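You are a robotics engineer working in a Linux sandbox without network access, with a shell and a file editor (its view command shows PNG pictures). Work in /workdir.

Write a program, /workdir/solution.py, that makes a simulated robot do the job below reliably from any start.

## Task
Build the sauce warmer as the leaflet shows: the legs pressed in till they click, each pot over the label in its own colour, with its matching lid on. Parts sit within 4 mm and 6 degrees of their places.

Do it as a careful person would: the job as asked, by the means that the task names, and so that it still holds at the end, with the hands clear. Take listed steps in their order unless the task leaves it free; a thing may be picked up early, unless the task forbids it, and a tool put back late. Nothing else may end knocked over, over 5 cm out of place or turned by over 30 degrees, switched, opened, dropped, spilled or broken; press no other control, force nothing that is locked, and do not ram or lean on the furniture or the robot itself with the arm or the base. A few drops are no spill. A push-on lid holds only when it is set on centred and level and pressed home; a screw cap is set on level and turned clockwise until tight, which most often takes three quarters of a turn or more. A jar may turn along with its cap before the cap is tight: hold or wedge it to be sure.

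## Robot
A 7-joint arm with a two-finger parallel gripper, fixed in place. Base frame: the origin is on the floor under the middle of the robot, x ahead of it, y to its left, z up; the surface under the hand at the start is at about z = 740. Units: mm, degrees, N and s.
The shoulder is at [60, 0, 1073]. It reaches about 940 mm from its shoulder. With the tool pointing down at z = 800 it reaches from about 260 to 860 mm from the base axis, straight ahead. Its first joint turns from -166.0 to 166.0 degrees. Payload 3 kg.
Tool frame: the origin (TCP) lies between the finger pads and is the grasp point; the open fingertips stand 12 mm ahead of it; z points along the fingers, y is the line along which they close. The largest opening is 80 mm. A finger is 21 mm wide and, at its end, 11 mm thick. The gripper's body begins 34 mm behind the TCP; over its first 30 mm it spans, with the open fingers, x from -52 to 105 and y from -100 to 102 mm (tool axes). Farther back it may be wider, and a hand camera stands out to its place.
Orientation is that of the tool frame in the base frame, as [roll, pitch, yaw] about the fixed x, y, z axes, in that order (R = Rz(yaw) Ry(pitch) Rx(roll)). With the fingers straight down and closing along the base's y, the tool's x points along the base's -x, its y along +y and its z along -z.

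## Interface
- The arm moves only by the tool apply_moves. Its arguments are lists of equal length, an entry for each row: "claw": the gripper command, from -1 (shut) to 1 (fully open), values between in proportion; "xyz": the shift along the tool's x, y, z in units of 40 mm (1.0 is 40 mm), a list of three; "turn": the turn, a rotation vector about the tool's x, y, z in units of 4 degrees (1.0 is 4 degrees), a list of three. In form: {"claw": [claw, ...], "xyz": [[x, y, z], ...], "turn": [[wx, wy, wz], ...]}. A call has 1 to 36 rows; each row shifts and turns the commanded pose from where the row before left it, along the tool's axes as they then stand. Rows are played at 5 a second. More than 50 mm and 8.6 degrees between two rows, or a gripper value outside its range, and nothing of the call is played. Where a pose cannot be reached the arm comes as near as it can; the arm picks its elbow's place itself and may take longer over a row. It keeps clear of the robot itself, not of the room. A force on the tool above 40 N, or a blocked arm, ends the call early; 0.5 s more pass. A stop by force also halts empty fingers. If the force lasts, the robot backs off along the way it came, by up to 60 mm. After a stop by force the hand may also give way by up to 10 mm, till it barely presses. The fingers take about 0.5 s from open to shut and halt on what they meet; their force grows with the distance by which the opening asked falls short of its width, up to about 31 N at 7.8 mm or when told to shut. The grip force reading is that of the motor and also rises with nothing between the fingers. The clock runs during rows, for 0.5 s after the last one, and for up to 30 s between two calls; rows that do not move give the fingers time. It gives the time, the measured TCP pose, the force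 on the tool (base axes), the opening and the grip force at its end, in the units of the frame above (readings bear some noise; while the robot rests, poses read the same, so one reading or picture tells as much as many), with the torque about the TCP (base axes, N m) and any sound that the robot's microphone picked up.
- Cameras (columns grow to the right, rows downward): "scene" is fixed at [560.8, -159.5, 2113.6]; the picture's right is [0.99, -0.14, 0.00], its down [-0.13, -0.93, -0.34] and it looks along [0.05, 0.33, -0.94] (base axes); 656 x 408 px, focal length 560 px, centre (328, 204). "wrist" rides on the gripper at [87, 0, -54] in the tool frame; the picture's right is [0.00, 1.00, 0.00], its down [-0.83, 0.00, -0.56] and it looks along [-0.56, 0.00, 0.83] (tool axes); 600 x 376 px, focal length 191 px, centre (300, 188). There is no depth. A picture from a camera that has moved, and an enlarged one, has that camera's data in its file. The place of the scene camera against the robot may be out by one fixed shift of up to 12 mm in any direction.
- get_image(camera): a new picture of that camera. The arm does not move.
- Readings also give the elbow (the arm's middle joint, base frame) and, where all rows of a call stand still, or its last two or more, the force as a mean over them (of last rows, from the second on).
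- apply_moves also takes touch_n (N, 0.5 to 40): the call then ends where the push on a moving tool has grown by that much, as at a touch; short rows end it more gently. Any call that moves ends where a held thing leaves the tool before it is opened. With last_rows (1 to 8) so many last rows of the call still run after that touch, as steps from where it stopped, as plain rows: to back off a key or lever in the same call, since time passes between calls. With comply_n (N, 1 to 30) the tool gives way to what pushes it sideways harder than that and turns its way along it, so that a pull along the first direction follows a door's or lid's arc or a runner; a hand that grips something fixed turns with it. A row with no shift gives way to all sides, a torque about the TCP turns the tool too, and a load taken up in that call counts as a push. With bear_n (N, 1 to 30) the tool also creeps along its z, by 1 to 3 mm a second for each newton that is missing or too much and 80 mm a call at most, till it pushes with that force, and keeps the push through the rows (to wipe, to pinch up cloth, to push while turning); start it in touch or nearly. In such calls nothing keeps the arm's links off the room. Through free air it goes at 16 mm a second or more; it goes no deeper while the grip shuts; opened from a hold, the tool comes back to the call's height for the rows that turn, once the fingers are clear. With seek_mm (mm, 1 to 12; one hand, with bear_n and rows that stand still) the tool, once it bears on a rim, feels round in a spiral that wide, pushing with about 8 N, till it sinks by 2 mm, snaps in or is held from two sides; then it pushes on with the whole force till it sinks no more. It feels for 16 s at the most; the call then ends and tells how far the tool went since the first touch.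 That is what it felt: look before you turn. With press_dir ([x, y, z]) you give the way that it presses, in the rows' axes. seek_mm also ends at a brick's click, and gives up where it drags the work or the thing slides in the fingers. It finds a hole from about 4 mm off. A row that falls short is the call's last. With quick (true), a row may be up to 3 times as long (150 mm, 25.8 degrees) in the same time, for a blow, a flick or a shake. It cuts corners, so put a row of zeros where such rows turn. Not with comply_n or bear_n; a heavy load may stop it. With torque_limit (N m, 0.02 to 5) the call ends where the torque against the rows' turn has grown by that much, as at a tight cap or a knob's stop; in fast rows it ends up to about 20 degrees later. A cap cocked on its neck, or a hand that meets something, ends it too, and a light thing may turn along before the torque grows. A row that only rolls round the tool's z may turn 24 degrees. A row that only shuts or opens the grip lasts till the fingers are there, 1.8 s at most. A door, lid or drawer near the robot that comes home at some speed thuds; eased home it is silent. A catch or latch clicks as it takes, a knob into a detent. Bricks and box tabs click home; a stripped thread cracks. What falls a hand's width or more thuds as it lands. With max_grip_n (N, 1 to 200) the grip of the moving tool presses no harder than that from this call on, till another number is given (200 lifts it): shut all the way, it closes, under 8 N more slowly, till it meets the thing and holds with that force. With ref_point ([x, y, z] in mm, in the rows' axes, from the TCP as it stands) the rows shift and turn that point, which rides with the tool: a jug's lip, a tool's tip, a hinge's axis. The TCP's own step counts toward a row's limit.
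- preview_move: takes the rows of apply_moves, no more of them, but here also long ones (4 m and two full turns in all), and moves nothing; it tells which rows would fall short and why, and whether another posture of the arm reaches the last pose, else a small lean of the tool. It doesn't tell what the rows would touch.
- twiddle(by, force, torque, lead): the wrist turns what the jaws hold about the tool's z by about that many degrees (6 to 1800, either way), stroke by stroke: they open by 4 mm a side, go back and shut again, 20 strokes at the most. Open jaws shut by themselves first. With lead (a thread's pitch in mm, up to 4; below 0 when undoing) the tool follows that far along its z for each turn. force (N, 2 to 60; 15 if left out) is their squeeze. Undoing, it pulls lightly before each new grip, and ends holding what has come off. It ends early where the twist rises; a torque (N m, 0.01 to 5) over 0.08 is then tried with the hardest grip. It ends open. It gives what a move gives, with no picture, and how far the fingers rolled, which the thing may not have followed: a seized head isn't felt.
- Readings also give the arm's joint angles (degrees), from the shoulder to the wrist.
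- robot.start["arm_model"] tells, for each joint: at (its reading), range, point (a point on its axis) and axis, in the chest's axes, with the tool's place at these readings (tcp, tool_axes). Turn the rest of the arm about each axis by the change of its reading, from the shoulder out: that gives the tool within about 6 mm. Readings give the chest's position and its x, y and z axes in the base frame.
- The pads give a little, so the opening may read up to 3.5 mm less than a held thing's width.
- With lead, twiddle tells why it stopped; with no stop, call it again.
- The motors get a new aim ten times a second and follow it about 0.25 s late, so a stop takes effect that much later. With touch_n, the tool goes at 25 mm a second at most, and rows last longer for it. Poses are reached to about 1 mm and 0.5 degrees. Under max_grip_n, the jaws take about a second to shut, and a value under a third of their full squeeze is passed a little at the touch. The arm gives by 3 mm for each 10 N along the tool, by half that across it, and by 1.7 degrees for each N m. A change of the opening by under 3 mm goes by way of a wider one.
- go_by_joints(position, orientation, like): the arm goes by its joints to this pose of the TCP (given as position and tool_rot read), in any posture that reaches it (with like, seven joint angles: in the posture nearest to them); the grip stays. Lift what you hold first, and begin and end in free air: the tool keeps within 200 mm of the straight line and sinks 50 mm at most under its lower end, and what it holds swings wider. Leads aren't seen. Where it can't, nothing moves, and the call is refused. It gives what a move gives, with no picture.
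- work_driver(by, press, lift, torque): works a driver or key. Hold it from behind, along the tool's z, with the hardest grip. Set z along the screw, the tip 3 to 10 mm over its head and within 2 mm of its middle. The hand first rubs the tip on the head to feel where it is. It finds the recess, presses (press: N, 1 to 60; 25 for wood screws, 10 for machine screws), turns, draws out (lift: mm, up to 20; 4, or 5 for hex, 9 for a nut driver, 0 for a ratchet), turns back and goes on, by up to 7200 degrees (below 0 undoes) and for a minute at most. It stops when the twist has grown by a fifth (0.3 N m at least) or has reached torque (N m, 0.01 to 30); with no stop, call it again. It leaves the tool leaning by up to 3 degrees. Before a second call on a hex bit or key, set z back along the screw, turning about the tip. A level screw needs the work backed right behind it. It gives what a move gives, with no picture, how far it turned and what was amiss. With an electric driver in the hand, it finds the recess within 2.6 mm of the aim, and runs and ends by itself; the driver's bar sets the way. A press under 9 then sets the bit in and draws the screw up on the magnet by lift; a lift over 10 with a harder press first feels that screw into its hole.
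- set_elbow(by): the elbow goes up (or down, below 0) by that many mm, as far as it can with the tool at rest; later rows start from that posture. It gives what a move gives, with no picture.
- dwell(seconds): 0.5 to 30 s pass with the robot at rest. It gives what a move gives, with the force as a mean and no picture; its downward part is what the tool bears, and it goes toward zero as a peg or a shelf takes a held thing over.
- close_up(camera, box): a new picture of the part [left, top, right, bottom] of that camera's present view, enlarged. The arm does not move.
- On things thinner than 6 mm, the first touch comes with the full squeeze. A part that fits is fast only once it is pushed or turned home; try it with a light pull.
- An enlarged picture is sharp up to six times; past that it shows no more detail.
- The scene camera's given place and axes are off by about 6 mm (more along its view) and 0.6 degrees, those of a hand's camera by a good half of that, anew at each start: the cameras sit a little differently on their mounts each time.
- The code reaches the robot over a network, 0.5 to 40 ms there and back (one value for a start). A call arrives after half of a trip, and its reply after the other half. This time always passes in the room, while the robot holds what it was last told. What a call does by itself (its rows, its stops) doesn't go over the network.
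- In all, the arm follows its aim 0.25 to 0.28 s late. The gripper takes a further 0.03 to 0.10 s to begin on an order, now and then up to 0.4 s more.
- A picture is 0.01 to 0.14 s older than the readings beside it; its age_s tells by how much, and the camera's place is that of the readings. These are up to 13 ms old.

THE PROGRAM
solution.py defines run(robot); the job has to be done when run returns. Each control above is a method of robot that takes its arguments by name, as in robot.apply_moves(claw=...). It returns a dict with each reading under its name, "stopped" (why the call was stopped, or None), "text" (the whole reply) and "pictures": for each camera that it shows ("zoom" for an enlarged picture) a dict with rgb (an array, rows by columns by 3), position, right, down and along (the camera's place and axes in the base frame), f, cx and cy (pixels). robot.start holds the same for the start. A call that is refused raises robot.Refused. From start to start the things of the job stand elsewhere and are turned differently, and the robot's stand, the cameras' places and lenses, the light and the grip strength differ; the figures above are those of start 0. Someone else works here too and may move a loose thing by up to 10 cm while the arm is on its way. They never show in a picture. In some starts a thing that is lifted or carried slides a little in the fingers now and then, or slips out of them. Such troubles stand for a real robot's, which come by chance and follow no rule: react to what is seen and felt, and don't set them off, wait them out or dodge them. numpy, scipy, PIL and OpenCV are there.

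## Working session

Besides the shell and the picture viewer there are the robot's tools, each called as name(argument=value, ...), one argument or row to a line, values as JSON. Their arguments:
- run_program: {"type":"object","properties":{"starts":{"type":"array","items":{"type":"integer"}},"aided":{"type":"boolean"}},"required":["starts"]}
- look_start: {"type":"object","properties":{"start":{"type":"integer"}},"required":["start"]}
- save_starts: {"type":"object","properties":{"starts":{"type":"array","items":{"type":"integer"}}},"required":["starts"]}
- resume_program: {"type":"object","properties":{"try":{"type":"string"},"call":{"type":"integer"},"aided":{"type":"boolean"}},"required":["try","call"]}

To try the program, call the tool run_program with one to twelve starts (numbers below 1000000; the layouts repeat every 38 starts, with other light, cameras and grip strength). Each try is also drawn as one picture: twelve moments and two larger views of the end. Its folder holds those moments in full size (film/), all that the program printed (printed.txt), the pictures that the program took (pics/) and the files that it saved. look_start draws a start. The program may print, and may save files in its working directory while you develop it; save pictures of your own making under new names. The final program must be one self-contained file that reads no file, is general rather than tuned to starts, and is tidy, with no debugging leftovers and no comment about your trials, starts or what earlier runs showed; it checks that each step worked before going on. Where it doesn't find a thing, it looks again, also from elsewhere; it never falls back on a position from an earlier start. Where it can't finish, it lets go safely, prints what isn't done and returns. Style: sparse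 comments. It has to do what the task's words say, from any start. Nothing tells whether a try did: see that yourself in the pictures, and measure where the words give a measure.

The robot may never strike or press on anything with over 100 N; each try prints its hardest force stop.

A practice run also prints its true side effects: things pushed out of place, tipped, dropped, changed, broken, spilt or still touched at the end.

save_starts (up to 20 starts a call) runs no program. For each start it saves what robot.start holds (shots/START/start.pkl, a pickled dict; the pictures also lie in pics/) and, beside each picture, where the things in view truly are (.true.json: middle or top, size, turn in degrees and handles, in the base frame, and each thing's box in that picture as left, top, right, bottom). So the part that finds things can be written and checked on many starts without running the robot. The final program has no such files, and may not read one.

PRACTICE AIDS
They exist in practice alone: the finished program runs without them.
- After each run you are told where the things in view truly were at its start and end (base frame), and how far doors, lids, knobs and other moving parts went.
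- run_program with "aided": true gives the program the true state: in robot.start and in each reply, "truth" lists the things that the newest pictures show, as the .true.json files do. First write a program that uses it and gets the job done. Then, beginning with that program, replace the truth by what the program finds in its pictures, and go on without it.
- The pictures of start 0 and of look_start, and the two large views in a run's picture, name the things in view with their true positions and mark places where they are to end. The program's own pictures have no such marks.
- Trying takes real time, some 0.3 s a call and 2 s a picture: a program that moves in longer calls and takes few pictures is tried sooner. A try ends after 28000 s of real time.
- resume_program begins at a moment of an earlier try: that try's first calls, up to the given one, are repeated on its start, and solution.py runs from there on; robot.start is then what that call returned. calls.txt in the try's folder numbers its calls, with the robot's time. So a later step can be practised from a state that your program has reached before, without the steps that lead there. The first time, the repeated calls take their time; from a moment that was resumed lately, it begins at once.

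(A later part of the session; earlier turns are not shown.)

```bash
cd /workdir && cat src/e_arm.py src/f_scout.py
```

```text
# ---------------------------------------------------------------- the arm

class Setback(Exception):
    """A step that didn't work and may be tried again after a new look."""


class Arm:
    def __init__(self, robot):
        self.robot, self.eye, self.clicks, self.cornered = robot, Eye(), 0, False
        self.read(robot.start)
        self.aim, self.claw = self.tool.copy(), 1.0
        picture = robot.start["pictures"]["wrist"]
        self.size = np.array(np.shape(picture["rgb"])[1::-1])
        self.lens = View(picture, self.eye, self.tool, self.gap)

    def read(self, reply):
        self.tool = pose(*reply["position"])
        self.tool[:3, :3] = Rotation.from_euler("xyz", reply["tool_rot"], degrees=True).as_matrix()
        self.gap, self.swivel = reply["finger_gap"], abs(reply["joint angles"][2])
        self.clicks += "snap" in str(reply.get("heard"))

    def play(self, poses, **options):
        """Runs through the poses; returns why it ended early, or None."""
        for first in range(0, len(poses), 36):
            chunk = poses[first:first + 36]
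            steps = [inverse(A) @ B for A, B in zip([self.aim] + chunk, chunk)]
            try:
                reply = self.robot.apply_moves(
                    claw=[self.claw] * len(steps), xyz=[(s[:3, 3] / 40).tolist() for s in steps],
                    turn=[(Rotation.from_matrix(s[:3, :3]).as_rotvec(degrees=True) / 4).tolist() for s in steps], **options)
            except self.robot.Refused as refusal:
                return f"refused: {refusal}"
            self.read(reply)
            self.aim = chunk[-1]
            missed = np.linalg.norm(self.aim[:3, 3] - self.tool[:3, 3]) > 15 or turn_between(self.aim, self.tool) > 5
            if reply["stopped"] or missed:
                self.aim, self.cornered = self.tool.copy(), not reply["stopped"]
                return reply["stopped"] or "the pose wasn't reached"
        return None

    def move(self, corners, step=40.0, rest=0, **options):
        poses = [T for A, B in zip([self.aim] + corners, corners) if not np.allclose(A, B) for T in path(A, B, step)]
        stop = self.play(poses + [corners[-1]] * rest, **options)
        if stop:
            raise Setback(f"a move ended early ({stop})")

    def lift_elbow(self):
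        """The elbow wanders sideways as the arm works; this brings it back up."""
        if 12 < self.swivel < 85:
            self.read(self.robot.set_elbow(by=200))

    def unwind(self):
        """Rises and takes the plain posture again, if the arm has worked itself into an awkward one."""
        if self.cornered or self.swivel > 60:
            self.play(path(self.aim, shifted(self.aim, z=max(1050 - self.aim[2, 3], 1)), 20))
            facing = azimuth(self.tool[:3, 3])
            goal = apply(pose(*SHOULDER[:2], 1090, facing), (np.clip(apart(self.tool, pose(*SHOULDER)), 440, 600), 0, 0))
            with suppress(self.robot.Refused):
                self.read(self.robot.go_by_joints(position=goal.tolist(), orientation=[180.0, 0.0, wrap(facing + 180)],
                                                  like=[facing, 0, 0, 120, 0, 60, 0]))
            self.aim, self.cornered = self.tool.copy(), False

    def rise(self, height, step=20.0, rest=0):
        self.move([shifted(self.aim, z=height)], step, rest)

    def open_to(self, gap, force=200):
        self.claw = float(np.clip(gap / 40 - 1, -1, 1))
        self.play([self.aim] * (3 if force > 30 else 7), max_grip_n=force)

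    def settle(self, goal, within=0.6, step=10.0):
        """Goes to a pose and takes out what the arm misses it by."""
        for gain in (0.7, 0.5, 0.4):
            self.move([goal], step, 1)
            self.aim = between(self.aim, self.tool, gain)
            if apart(goal, self.tool) < within and abs(goal[2, 3] - self.tool[2, 3]) < 1.2 and turn_between(goal, self.tool) < 0.7:
                break

    def lower(self, depth, touch, step):
        """Goes straight down; returns whether it touched something on the way."""
        return self.play(path(self.aim, shifted(self.aim, z=-depth), step), touch_n=touch) is not None

    def look(self, points=None, margin=0.0, past_fingers=False):
        """A wrist picture, enlarged on these points if there are any."""
        if points is None:
            picture = self.robot.get_image(camera="wrist")["pictures"]["wrist"]
        else:
            corners = (np.reshape(points, (-1, 1, 3)) + grid(*[(-margin, margin)] * 3)).reshape(-1, 3)
            uv = np.clip(self.lens.project(apply(self.lens.tool @ inverse(self.tool), corners)), 0, self.size)
            half = np.clip((np.ptp(uv, axis=0) / self.size).max(), 1 / 6, 0.98) * self.size / 2
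            middle = np.clip((uv.min(0) + uv.max(0)) / 2, half, self.size - half)
            box = [int(v) for v in np.r_[middle - half, middle + half]]
            picture = self.robot.close_up(camera="wrist", box=box)["pictures"]["zoom"]
        return View(picture, self.eye, self.tool, 80 if past_fingers else self.gap)


# ---------------------------------------------------------------- finding things

SWEEPS = ([(35, 440, 0), (0, 440, 0), (-35, 440, 0), (-25, 650, 0), (0, 650, 0), (25, 650, 0)],
          [(48, 560, 80), (12, 540, 80), (-18, 540, -70), (-48, 560, -70)])
WARMER_LOOKS = ((0, 258, 0), (-85, 168, 0), (0, 128, 0), (90, 168, 0), (175, 178, 0), (175, 138, 20))
PART_LOOKS = ((-75, 125, 0), (0, 125, 0), (75, 125, 0))
SMALL = ("tealight", "pot", "lid")


def log(*a):
    pass


class Scout:
    """Keeps the picture of the world up to date."""

    def __init__(self, robot):
        self.arm, self.world = Arm(robot), World()
        scene = robot.start["pictures"]["scene"]
        position, along = np.array(scene["position"]), np.array(scene["along"])
        self.middle = position + along * (TABLE - position[2]) / along[2]
        self.chart = self.first_views = self.load = self.held = None
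        self.blanks = []

    def travel(self, goal, rest=2):
        load = None if self.load is None else self.load.beads(self.held)
        berths = [post(p.T, 75, p.solids()[-1][6]) for p in self.world.loose(*SMALL) if p is not self.load]
        solids = np.vstack([self.world.solids(self.load)] + berths)
        self.arm.lift_elbow()
        self.arm.move(route(self.arm.aim, goal, self.arm.gap, solids, load), 35, rest)

    def survey(self):
        """Finds everything, or finds it again; looks from other places too if something is missing."""
        world, views = self.world, []
        self.arm.unwind()
        for sweep in SWEEPS:
            for offset, radius, turn in sweep:
                yaw = azimuth(self.middle) + offset
                self.travel(hand_pose(apply(pose(*SHOULDER[:2], 1090, yaw), (radius, 0, 0)), yaw + turn))
                views.append(self.arm.look())
            if self.first_views is None:
                self.first_views = list(views)
                self.arm.eye.balance(views, self.middle)
            if world.base is None:
                self.find_base(views)
            elif not self.check_warmer(self.nearest(views, world.base)):
                self.follow_warmer(views)
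            if world.base is not None:
                covered = world.covered() if world.seated("plate") else []
                self.chart = Chart([v.without(covered) for v in views], world.base[:2, 3], 660, 3)
                self.find_trays(views)
                self.find_parts(views)
                if all(part.T is not None for part in world.parts):
                    return
        if world.base is None:
            raise Setback("the base wasn't found")

    def find_base(self, views):
        world, chart = self.world, Chart(views, self.middle, 640, 5)
        base, score = chart.find(BASE_TEMPLATE, np.arange(0, 360, 8))
        log('base', score)
        if score < 0.4:
            return
        behind = chart.beyond([pose(*SHOULDER)], apart(base, pose(*SHOULDER))) & ~chart.beyond([base], 450)
        leaflet, score = chart.find(LEAFLET_TEMPLATE, azimuth(base[:3, 3]) + np.arange(-160, -19, 4), behind)
        log('leaflet', score, leaflet[:2, 3], yaw_of(leaflet))
        world.leaflet = leaflet if score > 0.8 else None
        world.base = shifted(base, z=BASE_TOP)
        self.calibrate(self.look_round_warmer())

    def follow_warmer(self, views):
        """Finds the warmer again after it has been moved."""
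        world, before = self.world, self.world.base
        template = BASE_TEMPLATE + (RAISED_PLATE_TEMPLATE if world.seated("plate") else [])
        base, score = Chart(views, before[:2, 3], 320, 4).find(template, yaw_of(before) + np.arange(-40, 41, 5))
        log('follow', score, (base - before)[:2, 3], wrap(yaw_of(base) - yaw_of(before)))
        if score > 0.3:
            world.move_warmer(shifted(base, z=BASE_TOP) @ inverse(before))
            if not self.check_warmer(self.look_round_warmer(), 0.0, 10):
                world.move_warmer(before @ inverse(world.base))

    def look_round(self, place, looks, points, margin):
        """Close pictures of a place from several sides."""
        views, facing, solids = [], azimuth(place[:3, 3]), self.world.solids()
        for turn, height, tilt in looks:
            for lift, pull in sorted(grid(*[(0, 30, 60, 100, 150)] * 2), key=sum):
                T = hand_pose(apply(pose(*place[:3, 3], facing), (-pull, 0, height + lift)), facing + turn, tilt)
                if strain(T) < 3 and clearance(T[None], 80, solids)[0] > 25:
                    self.travel(T)
                    views.append(self.arm.look(apply(place, points), margin))
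                    break
        return views

    def look_round_warmer(self):
        return self.look_round(self.world.base, WARMER_LOOKS, grid((-145, 145), (-64, 64), (0,)), 8)

    def calibrate(self, views):
        """Measures the base and the camera's seat together, and reads the labels."""
        world = self.world
        world.base, found = fit(views, base_outline(), world.base, LEVEL, widths=(8, 7, 6, 5, 4, 3, 2, 1.5, 1, 1), calibrate=True)
        log('calibrated', found, self.arm.eye.mount, world.base[:3, 3], yaw_of(world.base))
        if found < 0.6:
            world.base, self.arm.eye.mount = None, np.zeros(6)
            return
        labels = [apply(world.base, np.pad(patch(34, 6, k * PITCH, LABEL_ROW), ((0, 0), (0, 1)))) for k in (-1, 0, 1)]
        shares = {c: [sum(v.share(c, points) or 0 for v in views) for points in labels] for c in COLOURS}
        world.labels = max(permutations(COLOURS), key=lambda order: sum(shares[c][k] for k, c in enumerate(order)))
        log(world.labels)

    def find_trays(self, views):
        world, chart = self.world, Chart(views, self.world.base[:2, 3], 660, 4)
        world.trays = []
        for _ in range(2):
            tray, score = chart.find(TRAY_TEMPLATE, np.arange(0, 180, 6), chart.beyond(world.trays, 230))
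            log('tray', score, tray[:2, 3], yaw_of(tray))
            if score > 0.4:
                world.trays.append(tray)
        plate = world.every("plate")[0]
        if plate.seat is None and not self.confirm(plate, views):
            T, score = chart.find(plate_template(TABLE + 21), np.arange(0, 180, 6))
            plate.T = shifted(T, z=TABLE + 16)
            log('plate', score)
            if score < 0.4 or not self.confirm(plate, views):
                plate.T = None
        if plate.seat is None and plate.T is not None:
            rack, score = Chart(views, plate.T[:2, 3], 260, 2).find(RACK_TEMPLATE, yaw_of(plate.T) + np.arange(-6, 7, 3))
            rack, _ = fit(self.nearest(views, rack, 3), RACK_OUTLINE, shifted(rack, z=TABLE + 26), LEVEL, 7)
            log('rack', score, _, (inverse(plate.T) @ rack)[:2, 3])
            if score > 0.4:
                world.rack = rack

    def find_parts(self, views):
        world = self.world
        for part in world.loose(*SMALL):
            if part.fallen or not self.confirm(part, views):
                part.T = None
        for part in world.lost(*SMALL):
            if part.misses < 2:
                part.T = self.seek(part, views)
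        spare = self.find_legs(views)
        world.wary = True   # a lost part may be lying on the warmer
        for part in world.lost(*KINDS):
            self.hunt(part, views)
        world.wary = False
        if len(views) > len(SWEEPS[0]):
            for part in world.lost(*SMALL):
                part.T = self.seek(part, views)
            for leg, T in zip(world.lost("leg"), spare):
                leg.T = T
        for pot in world.seated("pot").values():
            bare = all(lid.T is not None and apart(lid.T, pot.T) > 55 for lid in world.every("lid"))
            if bare and not self.confirm(pot, views):
                pot.T = pot.seat = None

    def find_legs(self, views):
        """Finds the legs that stand in the rack; returns its other places, the likeliest first."""
        world = self.world
        if world.rack is None:
            return []
        places = [world.rack @ pose(x, 0, -18) for x in RACK_PLACES]
        fits = sorted((max(fit(self.nearest(views, T, 3), OUTLINES["leg"], T, *how)[1] for how in ((STANDING / 5,), (LEANING, 1.5))), k)
                      for k, T in enumerate(places))
        log('legs', np.array(fits).ravel())
        for leg in world.every("leg"):
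            if leg.seat is None:
                leg.T = places[fits.pop()[1]] if fits[-1][0] > 0.5 else None
        return [places[k] for _, k in fits[::-1]]

    @staticmethod
    def nearest(views, T, n=2):
        views = [v for v in views if v.sees(v.project(T[None, None, :3, 3])).all()]
        return sorted(views, key=lambda v: apart(v.camera(), T))[:n]

    def confirm(self, part, views):
        if part.T is None:
            return False
        T, found = fit(self.nearest(views, part.T), OUTLINES[part.kind], part.T, LEVEL if part.kind == "plate" else STANDING, 4)
        log('confirm', part.name, found, T[:3, 3], (T - part.T)[:2, 3])
        if found > 0.5:
            part.T = T
        return found > 0.5

    def seek(self, part, views):
        taken = [p.T for p in self.world.parts if p.T is not None]
        best = (0.2, None)
        for _ in range(3):
            T, score = self.chart.find(part_template(part.kind, part.colour, TABLE + 2), allowed=self.chart.beyond(taken, 35))
            taken.append(T)
            if score > 0.3:
                T, found = fit(self.nearest(views, T), OUTLINES[part.kind], shifted(T, z=self.world.floor(T)), STANDING, 4)
                log('   candidate', part.name, score, found, T[:3, 3])
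                best = max(best, (score * found * (found > 0.5), T), key=lambda b: b[0])
        log('seek', part.name, best[0], None if best[1] is None else best[1][:3, 3])
        return best[1]

    def suspects(self, part, views):
        """The likeliest places for a part that has fallen, by colour and by what has changed."""
        world, places = self.world, list(self.blanks)
        for view, earlier in zip(views, self.first_views):
            view.compare(earlier)
        known = [p.hull(p.T) for p in world.parts if p.T is not None and p.kind != "plate"]
        views = [v.without(known) for v in views[:len(self.first_views)]]
        beside = Chart([v.without(world.covered()) for v in views], world.base[:2, 3], 660, 3)
        upon = Chart([v.without(world.holes()) for v in views], world.base[:2, 3], 180, 3)
        levels = [(beside, TABLE + 2), (upon, world.floor(shifted(world.base, z=100)))]
        if part.kind == "plate":
            levels.append((upon, BASE_TOP + PLATE_SEAT + 5))
        yaws = (0.0,) if part.kind in SMALL else np.arange(0, 180, 8)
        for _ in range(3):
            finds = [(*chart.find(fallen_template(part.kind, part.colour, z), yaws,
                                  chart.beyond(places, 55) & (chart is beside or world.on_base(chart.xy, 20))), z)
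                     for chart, z in levels]
            T, score, z = max(finds, key=lambda f: f[1])
            log('suspect', part.name, score, T[:2, 3], z)
            if score < 0.35:
                self.blanks = []
                break
            places.append(T)
            yield shifted(T, z=z)
        if part.bound_for is not None:
            yield part.bound_for

    def fit_fallen(self, part, place, views):
        """Tries each way that the part could rest at this place; returns the best pose and the trust in it."""
        spec, world, middle = KINDS[part.kind], self.world, (0, 0, KINDS[part.kind].middle)
        rests = [(0, spec.middle, 0)] + [(lean, height, yaw) for lean, height in spec.rests
                                         for yaw in range(0, 360, 24 if part.kind in SMALL else 180)]
        others = [p.T for p in world.parts if p.T is not None and p.kind in SMALL]

        def fitted(T, z, search):
            T, found = fit_about(middle, views, ALL_ROUND[part.kind], T, np.array(spec.doubt), search)
            centre = pose(*apply(T, middle))
            if lean_of(T) > 35 and any(apart(centre, other) < 15 for other in others):
                return 0.0, T, z
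            return found - 0.01 * max(abs(centre[2, 3] - z) - 6, 0), T, z

        floor, level = world.floor(place), place[2, 3]
        fits = [fitted(pose(*place[:2, 3], z + height, yaw_of(place) + yaw) @ pitched(lean) @ pose(z=-spec.middle), z + height, 13)
                for z in [floor] + [level] * int(abs(level - floor) > 5) for lean, height, yaw in rests]
        found, T, _ = max((fitted(T, z, 4) for _, T, z in sorted(fits, key=lambda f: -f[0])[:3]), key=lambda f: f[0])
        log('hunt', part.name, found, apply(T, middle), lean_of(T), heading(T))
        return T, found

    def hunt(self, part, views):
        """Looks closely at each likely place for the part, which may be standing, leaning or lying."""
        best = 0.48
        for place in self.suspects(part, views):
            close = self.look_round(place, PART_LOOKS, [(0, 0, 20)], 150 if part.kind == "plate" else 65)
            T, found = self.fit_fallen(part, place, [v.vivid() for v in close])
            if found > best:
                best, part.T, part.floor = found, T, self.world.floor(T)
            else:
                self.blanks.append(place)
            if found > 0.6:
                break

    def load_hull(self):
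        return [] if self.load is None else [self.load.hull(self.arm.tool @ self.held)]

    def pin_down(self, part, search=8, slack=0.0):
        """Measures a part from just above it; returns how far it was from where it was thought to be, or None."""
        outline = OUTLINES[part.kind]
        view = self.arm.look(apply(part.T, outline[:, :3]), search + 4).without(self.load_hull())
        T, found = fit([view], outline, part.T, LEVEL if part.kind == "plate" else STANDING, search)
        if part.kind == "leg" and found < 0.6:
            T, found = max((T, found), fit([view], outline, part.T, LEANING, 1.5), key=lambda f: f[1])
        log('pin', part.name, found, T[:3, 3], (T - part.T)[:2, 3], yaw_of(T))
        if found < 0.4:
            return None
        off = apart(T, part.T)
        if off > slack:
            part.T = T
        if part.kind == "tealight" and part.misses and not view.shows_wick(T):
            part.T = T @ pose(z=16) @ pitched(180)
            part.floor = self.world.floor(T)
        return off

    def check_warmer(self, views, slack=1.0, search=4):
        """Measures the warmer by its uppermost flat part and follows it if it has moved by more than slack."""
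        world = self.world
        plate = world.seated("plate").get(0)
        hulls = [p.hull(p.T) for kind in (("pot", "lid") if plate else ("leg",)) for p in world.seated(kind).values()]
        hulls += self.load_hull()
        if plate:
            before, outline = plate.T, plate_outline(pins=False)
        else:
            before = world.base
            outline = base_outline([k for k in range(4) if k not in world.seated("leg")],
                                   [k for k in range(3) if k not in world.seated("tealight")])
        T, found = fit([v.without(hulls) for v in views], outline, before, LEVEL * (1, 1, 1, 1, 1, 0.3), search)
        log('warmer', found, (T - before)[:2, 3], wrap(yaw_of(T) - yaw_of(before)))
        if found > 0.45 and max(apart(T @ pose(x), before @ pose(x)) for x in (-110, 110)) > slack:
            world.move_warmer(T @ inverse(before))
        return found > 0.45
```

```bash
cd /workdir && cat src/g_job.py
```

```text
# ---------------------------------------------------------------- the job

STEPS = [(kind, k) for kind, n in (("tealight", 3), ("leg", 4), ("plate", 1), ("pot", 3), ("lid", 3)) for k in range(n)]
ENTRY = {"tealight": 6, "leg": 14, "plate": 12, "pot": 38, "lid": 7}
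HELD_OUTLINES = dict(OUTLINES, leg=np.vstack([LEG_TOP, circle(5.9, 0.3, side=1, n=48)]),
                     tealight=np.vstack([OUTLINES["tealight"], circle(18.5, 0.2, side=1)]))
HELD_DOUBTS = {"leg": (0, 0.6, 1.5, 0.4, 1.5, 0), "plate": (2, 2, 2, 1.5, 1.5, 0.8)}
FEELS = [(0, 0)] * 3 + [(r * np.cos(a), r * np.sin(a)) for r, n in ((1.3, 6), (2.5, 10)) for a in np.arange(n) * 2 * np.pi / n]
SLIDES = grid(range(0, 28, 3), (0,))
SWINGS = grid(range(-4, 25, 4), range(-30, 31, 5))
HOVER, AWKWARD = 32.0, 9.0


class Job(Scout):
    def __init__(self, robot):
        super().__init__(robot)
        self.grip = self.subject = None

    # ------------------------------------------------------------ handling

    def holding(self):
        return self.load is not None and abs(self.arm.gap - self.grip.width) < 3.5

    def feel_load(self):
        if not self.holding():
            raise Setback(f"the {self.load.name} isn't held any more")

    def check_hold(self, guesses=SLIDES):
        """Measures how the load sits between the fingers; each guess is a slide and a swing in the grip."""
        arm, part = self.arm, self.load
        self.feel_load()
        guesses = guesses[guesses[:, 0] < (28 if part.kind == "leg" else 16)]
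        outline, expected = HELD_OUTLINES[part.kind], arm.tool @ self.held
        pivot = inverse(self.held)[:3, 3] - (0, 0, 5)
        starts = [expected @ pose(*pivot) @ pitched(swing) @ pose(*-pivot) @ pose(z=-slide) for slide, swing in guesses]
        view = arm.look([apply(T, outline[:, :3]) for T in starts], 8, part.kind == "leg")
        if part.kind == "leg" and part.bound_for is not None:
            view.hide(apply(part.bound_for, circle(7.5, ENTRY["leg"], n=12)[:, :3]))
        spread = np.array(HELD_DOUBTS.get(part.kind, (0.5, 0.3, 1, 0, 1.5, 0)))
        fits = [fit_about(pivot, [view], outline, T, spread, 2.5, (2, 1.5, 1.2, 1, 1)) for T in starts]
        T, found = fits[np.argmax([f[1] for f in fits] - abs(guesses) @ (0.004, 0.002))]
        change = inverse(expected) @ T
        log('hold', part.name, found, change[:3, 3], Rotation.from_matrix(change[:3, :3]).as_rotvec(degrees=True))
        held = inverse(arm.tool) @ T
        if found < 0.5:
            if part.kind == "leg" and not guesses[:, 1].any():
                self.check_hold(SWINGS)
            elif part.misses < 2:
                raise Setback(f"the {part.name} sits badly in the fingers")
        elif part.kind == "plate":
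            self.held = held
        elif part.kind == "leg" or np.linalg.norm(change[:3, 3]) > 2.2 or lean_of(change) > 4:
            self.held = pose(held[0, 3], 0, held[2, 3]) @ pitched(np.degrees(np.arctan2(held[0, 2], held[2, 2])))

    def check_support(self, kind, k, slack):
        """Measures what the load is to be set on."""
        if kind == "lid":
            seen = self.pin_down(self.world.seated("pot")[k], 3, slack) is not None
        else:
            seen = self.check_warmer([self.arm.look()], slack)
        if not seen and self.load.misses < 2:
            raise Setback(f"the place for the {self.load.name} isn't where it was")

    def locate(self, part, search):
        off = self.pin_down(part, search)
        if off is None:
            raise Setback(f"the {part.name} isn't where it was")
        return off

    def reach_for(self, part, target, height):
        """Plans a grip and goes to above it."""
        _, grip = plan_grip(part, target, self.world.solids(part))
        if grip is None:
            raise Setback(f"there is no room to grip the {part.name}")
        log('grip', part.name, _, 'tilt', np.degrees(np.arcsin(grip.tool[2, 0])), np.array(wrist_of(grip.tool)[1:]), grip.opening)
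        self.arm.claw, self.grip = grip.opening / 40 - 1, grip
        self.travel(shifted(grip.tool, z=height))
        return grip

    def descend(self, part, goal, height, leeway):
        """Lowers the open fingers round a part, by touch; they may end up to leeway short."""
        arm = self.arm
        part.bad_grips += (goal,)
        arm.settle(shifted(goal, z=height), 0.9, 20)
        for _ in range(3):
            if arm.lower(arm.tool[2, 3] - goal[2, 3], 5, 5):
                if arm.tool[2, 3] > goal[2, 3] + leeway:
                    raise Setback(f"the fingers met something above the {part.name}")
                arm.rise(0.8)
                break
            if abs(arm.tool[2, 3] - goal[2, 3]) < (0.5 if part.kind == "tealight" else 1.5):
                break
        part.bad_grips = part.bad_grips[:-1]

    def pick(self, part, target):
        arm, self.subject = self.arm, part
        if part.fallen and part.kind == "leg":
            return self.swing_up(part)
        search, height = 8, 130 if part.kind == "plate" else 70
        for _ in range(4):
            if part.fallen:
                self.turn_up(part)
                search = 16
            grip = self.reach_for(part, target, height)
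            relative = inverse(part.T) @ grip.tool
            if self.locate(part, search) < 2.5 and not part.fallen:
                break
        else:
            raise Setback(f"the {part.name} doesn't stay put")
        self.descend(part, part.T @ relative, height - 25, 11 if part.kind == "plate" else 1.5)
        if part.kind != "leg" and self.locate(part, 4) > 3.5:
            raise Setback(f"the {part.name} has moved")
        arm.open_to(0)
        log('at grip', (inverse(part.T @ relative) @ arm.tool)[:3, 3], 'gap', arm.gap)
        held = inverse(arm.tool) @ part.T
        if part.kind != "plate":
            held[:3, :3] = inverse(grip.local)[:3, :3]
        held[1, 3] = inverse(grip.local)[1, 3]
        self.lift(part, held)

    def lift(self, part, held):
        if not -3.5 < self.arm.gap - self.grip.width < 1.8:
            part.bad_grips += (self.grip.tool,)
            raise Setback(f"the {part.name} wasn't gripped properly")
        self.load, self.held = part, held
        way = 48 * (self.arm.tool @ held)[:3, 2] if part.kind == "leg" else (0, 0, 35)
        self.arm.move([shifted(self.arm.aim, *way)], 12, 1)
        self.feel_load()

    def swing_up(self, leg):
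        """Swings a fallen leg upright in a grip so light that it acts as a hinge, and keeps hold of it."""
        arm = self.arm
        grip = self.reach_for(leg, None, 70)
        self.descend(leg, grip.tool, 40, 2.5)
        arm.open_to(0, force=1)
        log('hinge', (inverse(grip.tool) @ arm.tool)[:3, 3], 'gap', arm.gap)
        if abs(arm.gap - grip.width) > 3 or arm.play(list(grip.swing[1:]) + [grip.swing[-1]] * 2):
            leg.bad_grips += (grip.tool,)
            raise Setback("the leg couldn't be stood up")
        T = pose(*arm.tool[:2, 3], leg.floor, np.degrees(np.arctan2(-arm.tool[0, 1], arm.tool[1, 1])))
        log('swung', arm.tool[:3, 3], 'gap', arm.gap)
        arm.open_to(0)
        leg.T = None
        self.lift(leg, inverse(arm.tool) @ T)
        self.check_hold(SWINGS)

    def turn_up(self, part):
        """Carries a fallen part to a bare place and sets it upright there."""
        arm, spot = self.arm, self.free_spot(part)
        if spot is None:
            raise Setback(f"there is no room to turn the {part.name} up")
        grip = self.reach_for(part, None, 70)
        self.descend(part, grip.tool, 45, 2.5)
        arm.open_to(0)
        log('side grip', (inverse(grip.tool) @ arm.tool)[:3, 3], 'gap', arm.gap)
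        self.lift(part, inverse(arm.tool) @ part.T)
        self.set_upright(spot)

    def set_upright(self, spot):
        arm = self.arm
        goal = plan_upturn(self.load, self.held, self.grip.width + 14, spot, self.world.solids(self.load))
        if goal is None:
            raise Setback(f"there is no room to set the {self.load.name} down")
        self.travel(shifted(goal, z=40))
        arm.move([shifted(goal, z=12)], 10, 1)
        arm.lower(16, 4, 2)
        log('turned up', lean_of(arm.tool @ self.held), (arm.tool - goal)[:3, 3], spot[:3, 3])
        self.let_go(spot, None)

    def bring(self, target, height):
        """Carries the load to above a place; returns the turn about the vertical that it is to have there."""
        part = self.load
        for spare in (0, 3):
            place = shifted(target, z=spare)
            cost, tool = best_pose(place, inverse(self.held), turns_of(part.kind), self.grip.width + 10,
                                   self.world.solids(part), wrist_of(self.arm.tool)[2])
            if np.isfinite(cost):
                self.travel(shifted(tool, z=height - spare))
                return inverse(place) @ tool @ self.held
        raise Setback(f"there is no room to set the {part.name} down")

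    def hover(self, place, height, guesses=SLIDES):
        """Holds the load above a place, and measures its hold until that agrees."""
        for _ in range(3):
            before = self.held
            self.arm.move([shifted(place @ inverse(before), z=height)], 10, 1)
            self.check_hold(guesses)
            if np.linalg.norm((self.held - before)[:3, 3]) < 4:
                break

    def let_go(self, T, seat):
        part = self.load
        self.arm.open_to(self.grip.width + 14)
        part.T, part.seat, self.load = T, seat, None
        self.arm.rise(130 if part.kind == "plate" else 70, 15, 2)

    def set_in(self, goal):
        """Lowers the load by touch and presses it; returns whether it went home. A leg has to click."""
        arm, kind, clicks = self.arm, self.load.kind, self.arm.clicks
        touched = arm.lower(arm.aim[2, 3] - goal[2, 3] + 9, 6, 2.5)
        log('set', self.load.name, touched, (arm.tool - goal)[:3, 3], arm.clicks > clicks)
        self.feel_load()
        home = touched and arm.tool[2, 3] - goal[2, 3] < 2.5
        if kind == "lid" and home or kind == "leg" and touched and arm.clicks == clicks:
            arm.lower(20, 12, 1.5)
            log('pressed', self.load.name, (arm.tool - goal)[:3, 3], arm.clicks > clicks)
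        return arm.clicks > clicks if kind == "leg" else home

    def centre(self, goal):
        """Eases the load back within the play that its seat leaves."""
        arm = self.arm
        if apart(arm.tool, goal) > 1.0:
            arm.play(path(arm.aim, shifted(arm.aim, *(goal - arm.tool)[:2, 3], 0.5), 1.0), touch_n=4)
            log('centred', self.load.name, (arm.tool - goal)[:3, 3])

    def insert(self, k):
        """Sets the load into its seat, feeling round for it if it lands on the rim."""
        arm, world, part = self.arm, self.world, self.load
        kind, entry = part.kind, ENTRY[part.kind]
        part.bound_for = world.seat(kind, k)
        turn = self.bring(world.seat(kind, k), entry + HOVER)
        for n, offset in enumerate(FEELS):
            if n in (0, 2, 9) or kind == "leg":
                self.hover(world.seat(kind, k) @ turn, entry + HOVER, SWINGS if kind == "leg" and n % 5 == 3 else SLIDES)
                self.check_support(kind, k, 1.0 * (n == 0))
            goal = world.seat(kind, k) @ turn @ inverse(self.held)
            arm.settle(shifted(goal, *offset, entry + 4))
            log('above', n, (arm.tool - goal)[:3, 3])
            if self.set_in(goal):
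                break
            early = arm.tool[2, 3] - goal[2, 3] - entry
            arm.rise(max(4 - early, entry + 4 if kind == "leg" else 4), 6)
            if kind == "leg" and early > 2:
                self.held = self.held @ pose(z=-early)
        else:
            raise Setback(f"the {part.name} doesn't go in")
        if kind != "leg":
            self.centre(shifted(goal, *offset))
        self.let_go(world.seat(kind, k) @ turn, None)
        if min(self.locate(part, 4), apart(part.T, world.seat(kind, k, measured=False))) > 3.2 or part.fallen:
            raise Setback(f"the {part.name} doesn't sit in its place")
        part.seat, self.blanks = k, []

    def put_down(self, spot):
        """Sets the load on a bare place, or a leg into the rack."""
        arm, is_leg = self.arm, self.load.kind == "leg"
        height = HOVER + (18 if is_leg else 4)
        turn = self.bring(spot, height)
        for offset in FEELS[2:9] if is_leg else FEELS[:1]:
            self.hover(spot @ turn, height)
            goal = spot @ turn @ inverse(self.held)
            arm.settle(shifted(goal, *offset, 22))
            if arm.lower(34, 5, 2.5) and arm.tool[2, 3] < goal[2, 3] + 13:
                return self.let_go(spot @ pose(*(inverse(spot) @ arm.tool @ self.held)[:2, 3]), None)
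            arm.rise(20)
        raise Setback(f"the {self.load.name} found no footing")

    # ------------------------------------------------------------ making room

    def free_spot(self, part):
        """The nearest bare place from which the part is easy to take, even beside the finished warmer."""
        world, chart = self.world, self.chart
        solids = world.solids(part, finished=True)
        spots = chart.xy[::7, ::7][chart.response([("wood", TABLE, annulus(0, 50), 1.0)], 0)[::7, ::7] > 0.85]
        spots = np.vstack([spots] + [apply(tray, grid((-60, 0, 60), (-100, -50, 0, 50, 100), (0,)))[:, :2] for tray in world.trays])
        room = np.min([distance(np.insert(spots, 2, TABLE, 1), thing) for thing in solids], 0)
        reach = np.linalg.norm(spots - SHOULDER[:2], axis=1)
        cost = np.linalg.norm(spots - part.T[:2, 3], axis=1) + 6 * np.maximum(90 - room, 0) + 3 * np.maximum(abs(reach - 500) - 150, 0)
        for xy in spots[room > 42][np.argsort(cost[room > 42])][:25]:
            spot = pose(*xy, world.floor(pose(*xy)))
            if plan_grip(Part(part.kind, "", spot), None, solids)[0] < 2 and plan_grip(part, spot, world.solids(part))[1]:
                return spot
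        return None

    def set_aside(self, part):
        spot = self.free_spot(part)
        log('aside', part.name, part.T[:2, 3], None if spot is None else spot[:3, 3])
        if spot is not None:
            self.pick(part, spot)
            self.put_down(spot)

    def clear_round_warmer(self):
        """Moves the pots and lids that the finished warmer would leave no room to take."""
        world = self.world
        for part in world.loose("pot", "lid"):
            later = plan_grip(part, None, world.solids(part, finished=True))[0]
            if later > 4 and plan_grip(part, None, world.solids(part))[0] < later - 2.5:
                self.set_aside(part)

    def make_room(self, part, cost):
        """Moves the part to a handier place, or the neighbour that is in the way, if that helps."""
        world = self.world
        options = [(plan_grip(part, None, world.solids(part))[0], part)] if part.kind in SMALL else []
        for other in world.loose(*SMALL):
            if other is not part and apart(other.T, part.T) < 220:
                taking = plan_grip(other, None, world.solids(other))[0]
                options.append((max(taking, plan_grip(part, None, world.solids(part, other))[0]) + 1, other))
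        easier, chosen = min(options, key=lambda o: o[0], default=(np.inf, None))
        if easier < cost - 3:
            self.set_aside(chosen)

    # ------------------------------------------------------------ the leaflet's steps

    def remaining(self):
        return [(kind, k) for kind, k in STEPS if k not in self.world.seated(kind)]

    def colour_for(self, kind, k):
        return self.world.labels[k] if kind in ("pot", "lid") else ""

    def choose(self, kind, k):
        world = self.world
        parts = [p for p in world.loose(kind) if p.colour == self.colour_for(kind, k)]
        if not parts:
            raise Setback(f"no {Part(kind, self.colour_for(kind, k)).name} was found")
        options = [(plan_grip(p, world.seat(kind, k), world.solids(p))[0], p) for p in parts]
        astray = [(cost, p) for cost, p in options if cost < AWKWARD and (p.fallen or world.floor(p.T) > TRAY_FLOOR)]
        return min(astray or options, key=lambda o: o[0])

    def do_step(self, kind, k):
        if kind in ("leg", "plate") and k == 0:
            self.clear_round_warmer()
        cost, part = self.choose(kind, k)
        for _ in range(2):
            if cost > AWKWARD:
                self.make_room(part, cost)
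                cost, part = self.choose(kind, k)
        self.pick(part, self.world.seat(kind, k))
        self.insert(k)

    def inspect(self):
        """Checks the finished warmer from several sides."""
        world = self.world
        views = self.look_round(world.seat("lid", 1), PART_LOOKS, grid((-135, 135), (-45, 45), (0,)), 12)
        if not self.check_warmer(views):
            raise Setback("the warmer isn't where it was")
        for k, lid in world.seated("lid").items():
            seat = world.seat("lid", k, measured=False)
            T, found = fit_about((0, 0, 10), views, OUTLINES["lid"], seat, np.array([3, 3, 1.5, 2, 2, 0]), 4)
            log('inspect', lid.name, found, (T - seat)[:3, 3], lean_of(T))
            if found < 0.35 or apart(T, seat) > 5 or T[2, 3] > seat[2, 3] + 3.5 or lean_of(T) > 6:
                self.subject, lid.seat = lid, None
                raise Setback(f"the {lid.name} doesn't sit in its place")

    # ------------------------------------------------------------ getting over setbacks

    def resting_place(self, part):
        if part.kind in SMALL:
            spot = self.free_spot(part)
            return pose(*part.T[:2, 3], self.world.floor(part.T)) if spot is None else spot
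        if part.T is not None:
            return part.T
        places = [self.world.rack @ pose(x, 0, -18) for x in RACK_PLACES]
        return max(places, key=lambda T: min((apart(T, leg.T) for leg in self.world.loose("leg")), default=0))

    def free_hand(self):
        """Sets down what is still held, and lifts the open hand clear."""
        arm = self.arm
        arm.play([arm.aim])
        for _ in range(2):
            if self.holding():
                with suppress(Setback):
                    arm.unwind()
                    arm.rise(40, 12)
                    lying = self.load.kind in SMALL and self.load.fallen
                    (self.set_upright if lying else self.put_down)(self.resting_place(self.load))
        if self.holding():
            arm.lower(400, 5, 5)
        self.load = None
        if self.grip is not None:
            arm.open_to(max(self.grip.opening, arm.gap))
        arm.play(path(arm.aim, shifted(arm.aim, z=max(950 - arm.aim[2, 3], 20)), 18))
        arm.claw = 1.0

    def build(self):
        for _ in range(14):
            try:
                self.survey()
                while self.remaining():
                    self.do_step(*self.remaining()[0])
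                self.inspect()
                return True
            except Setback as setback:
                print("Setback:", setback)
                log("SETBACK", setback)
                self.free_hand()
                part, self.subject = self.subject, None
                if part is not None and part.seat is None:
                    part.T, part.misses = None, part.misses + 1
        return False


def run(robot):
    job = Job(robot)
    if job.build():
        print("Done.")
    else:
        missing = [f"{Part(kind, job.colour_for(kind, k)).name} {k + 1}" for kind, k in job.remaining()]
        print("Not done:", ", ".join(missing) or "the last check")
```

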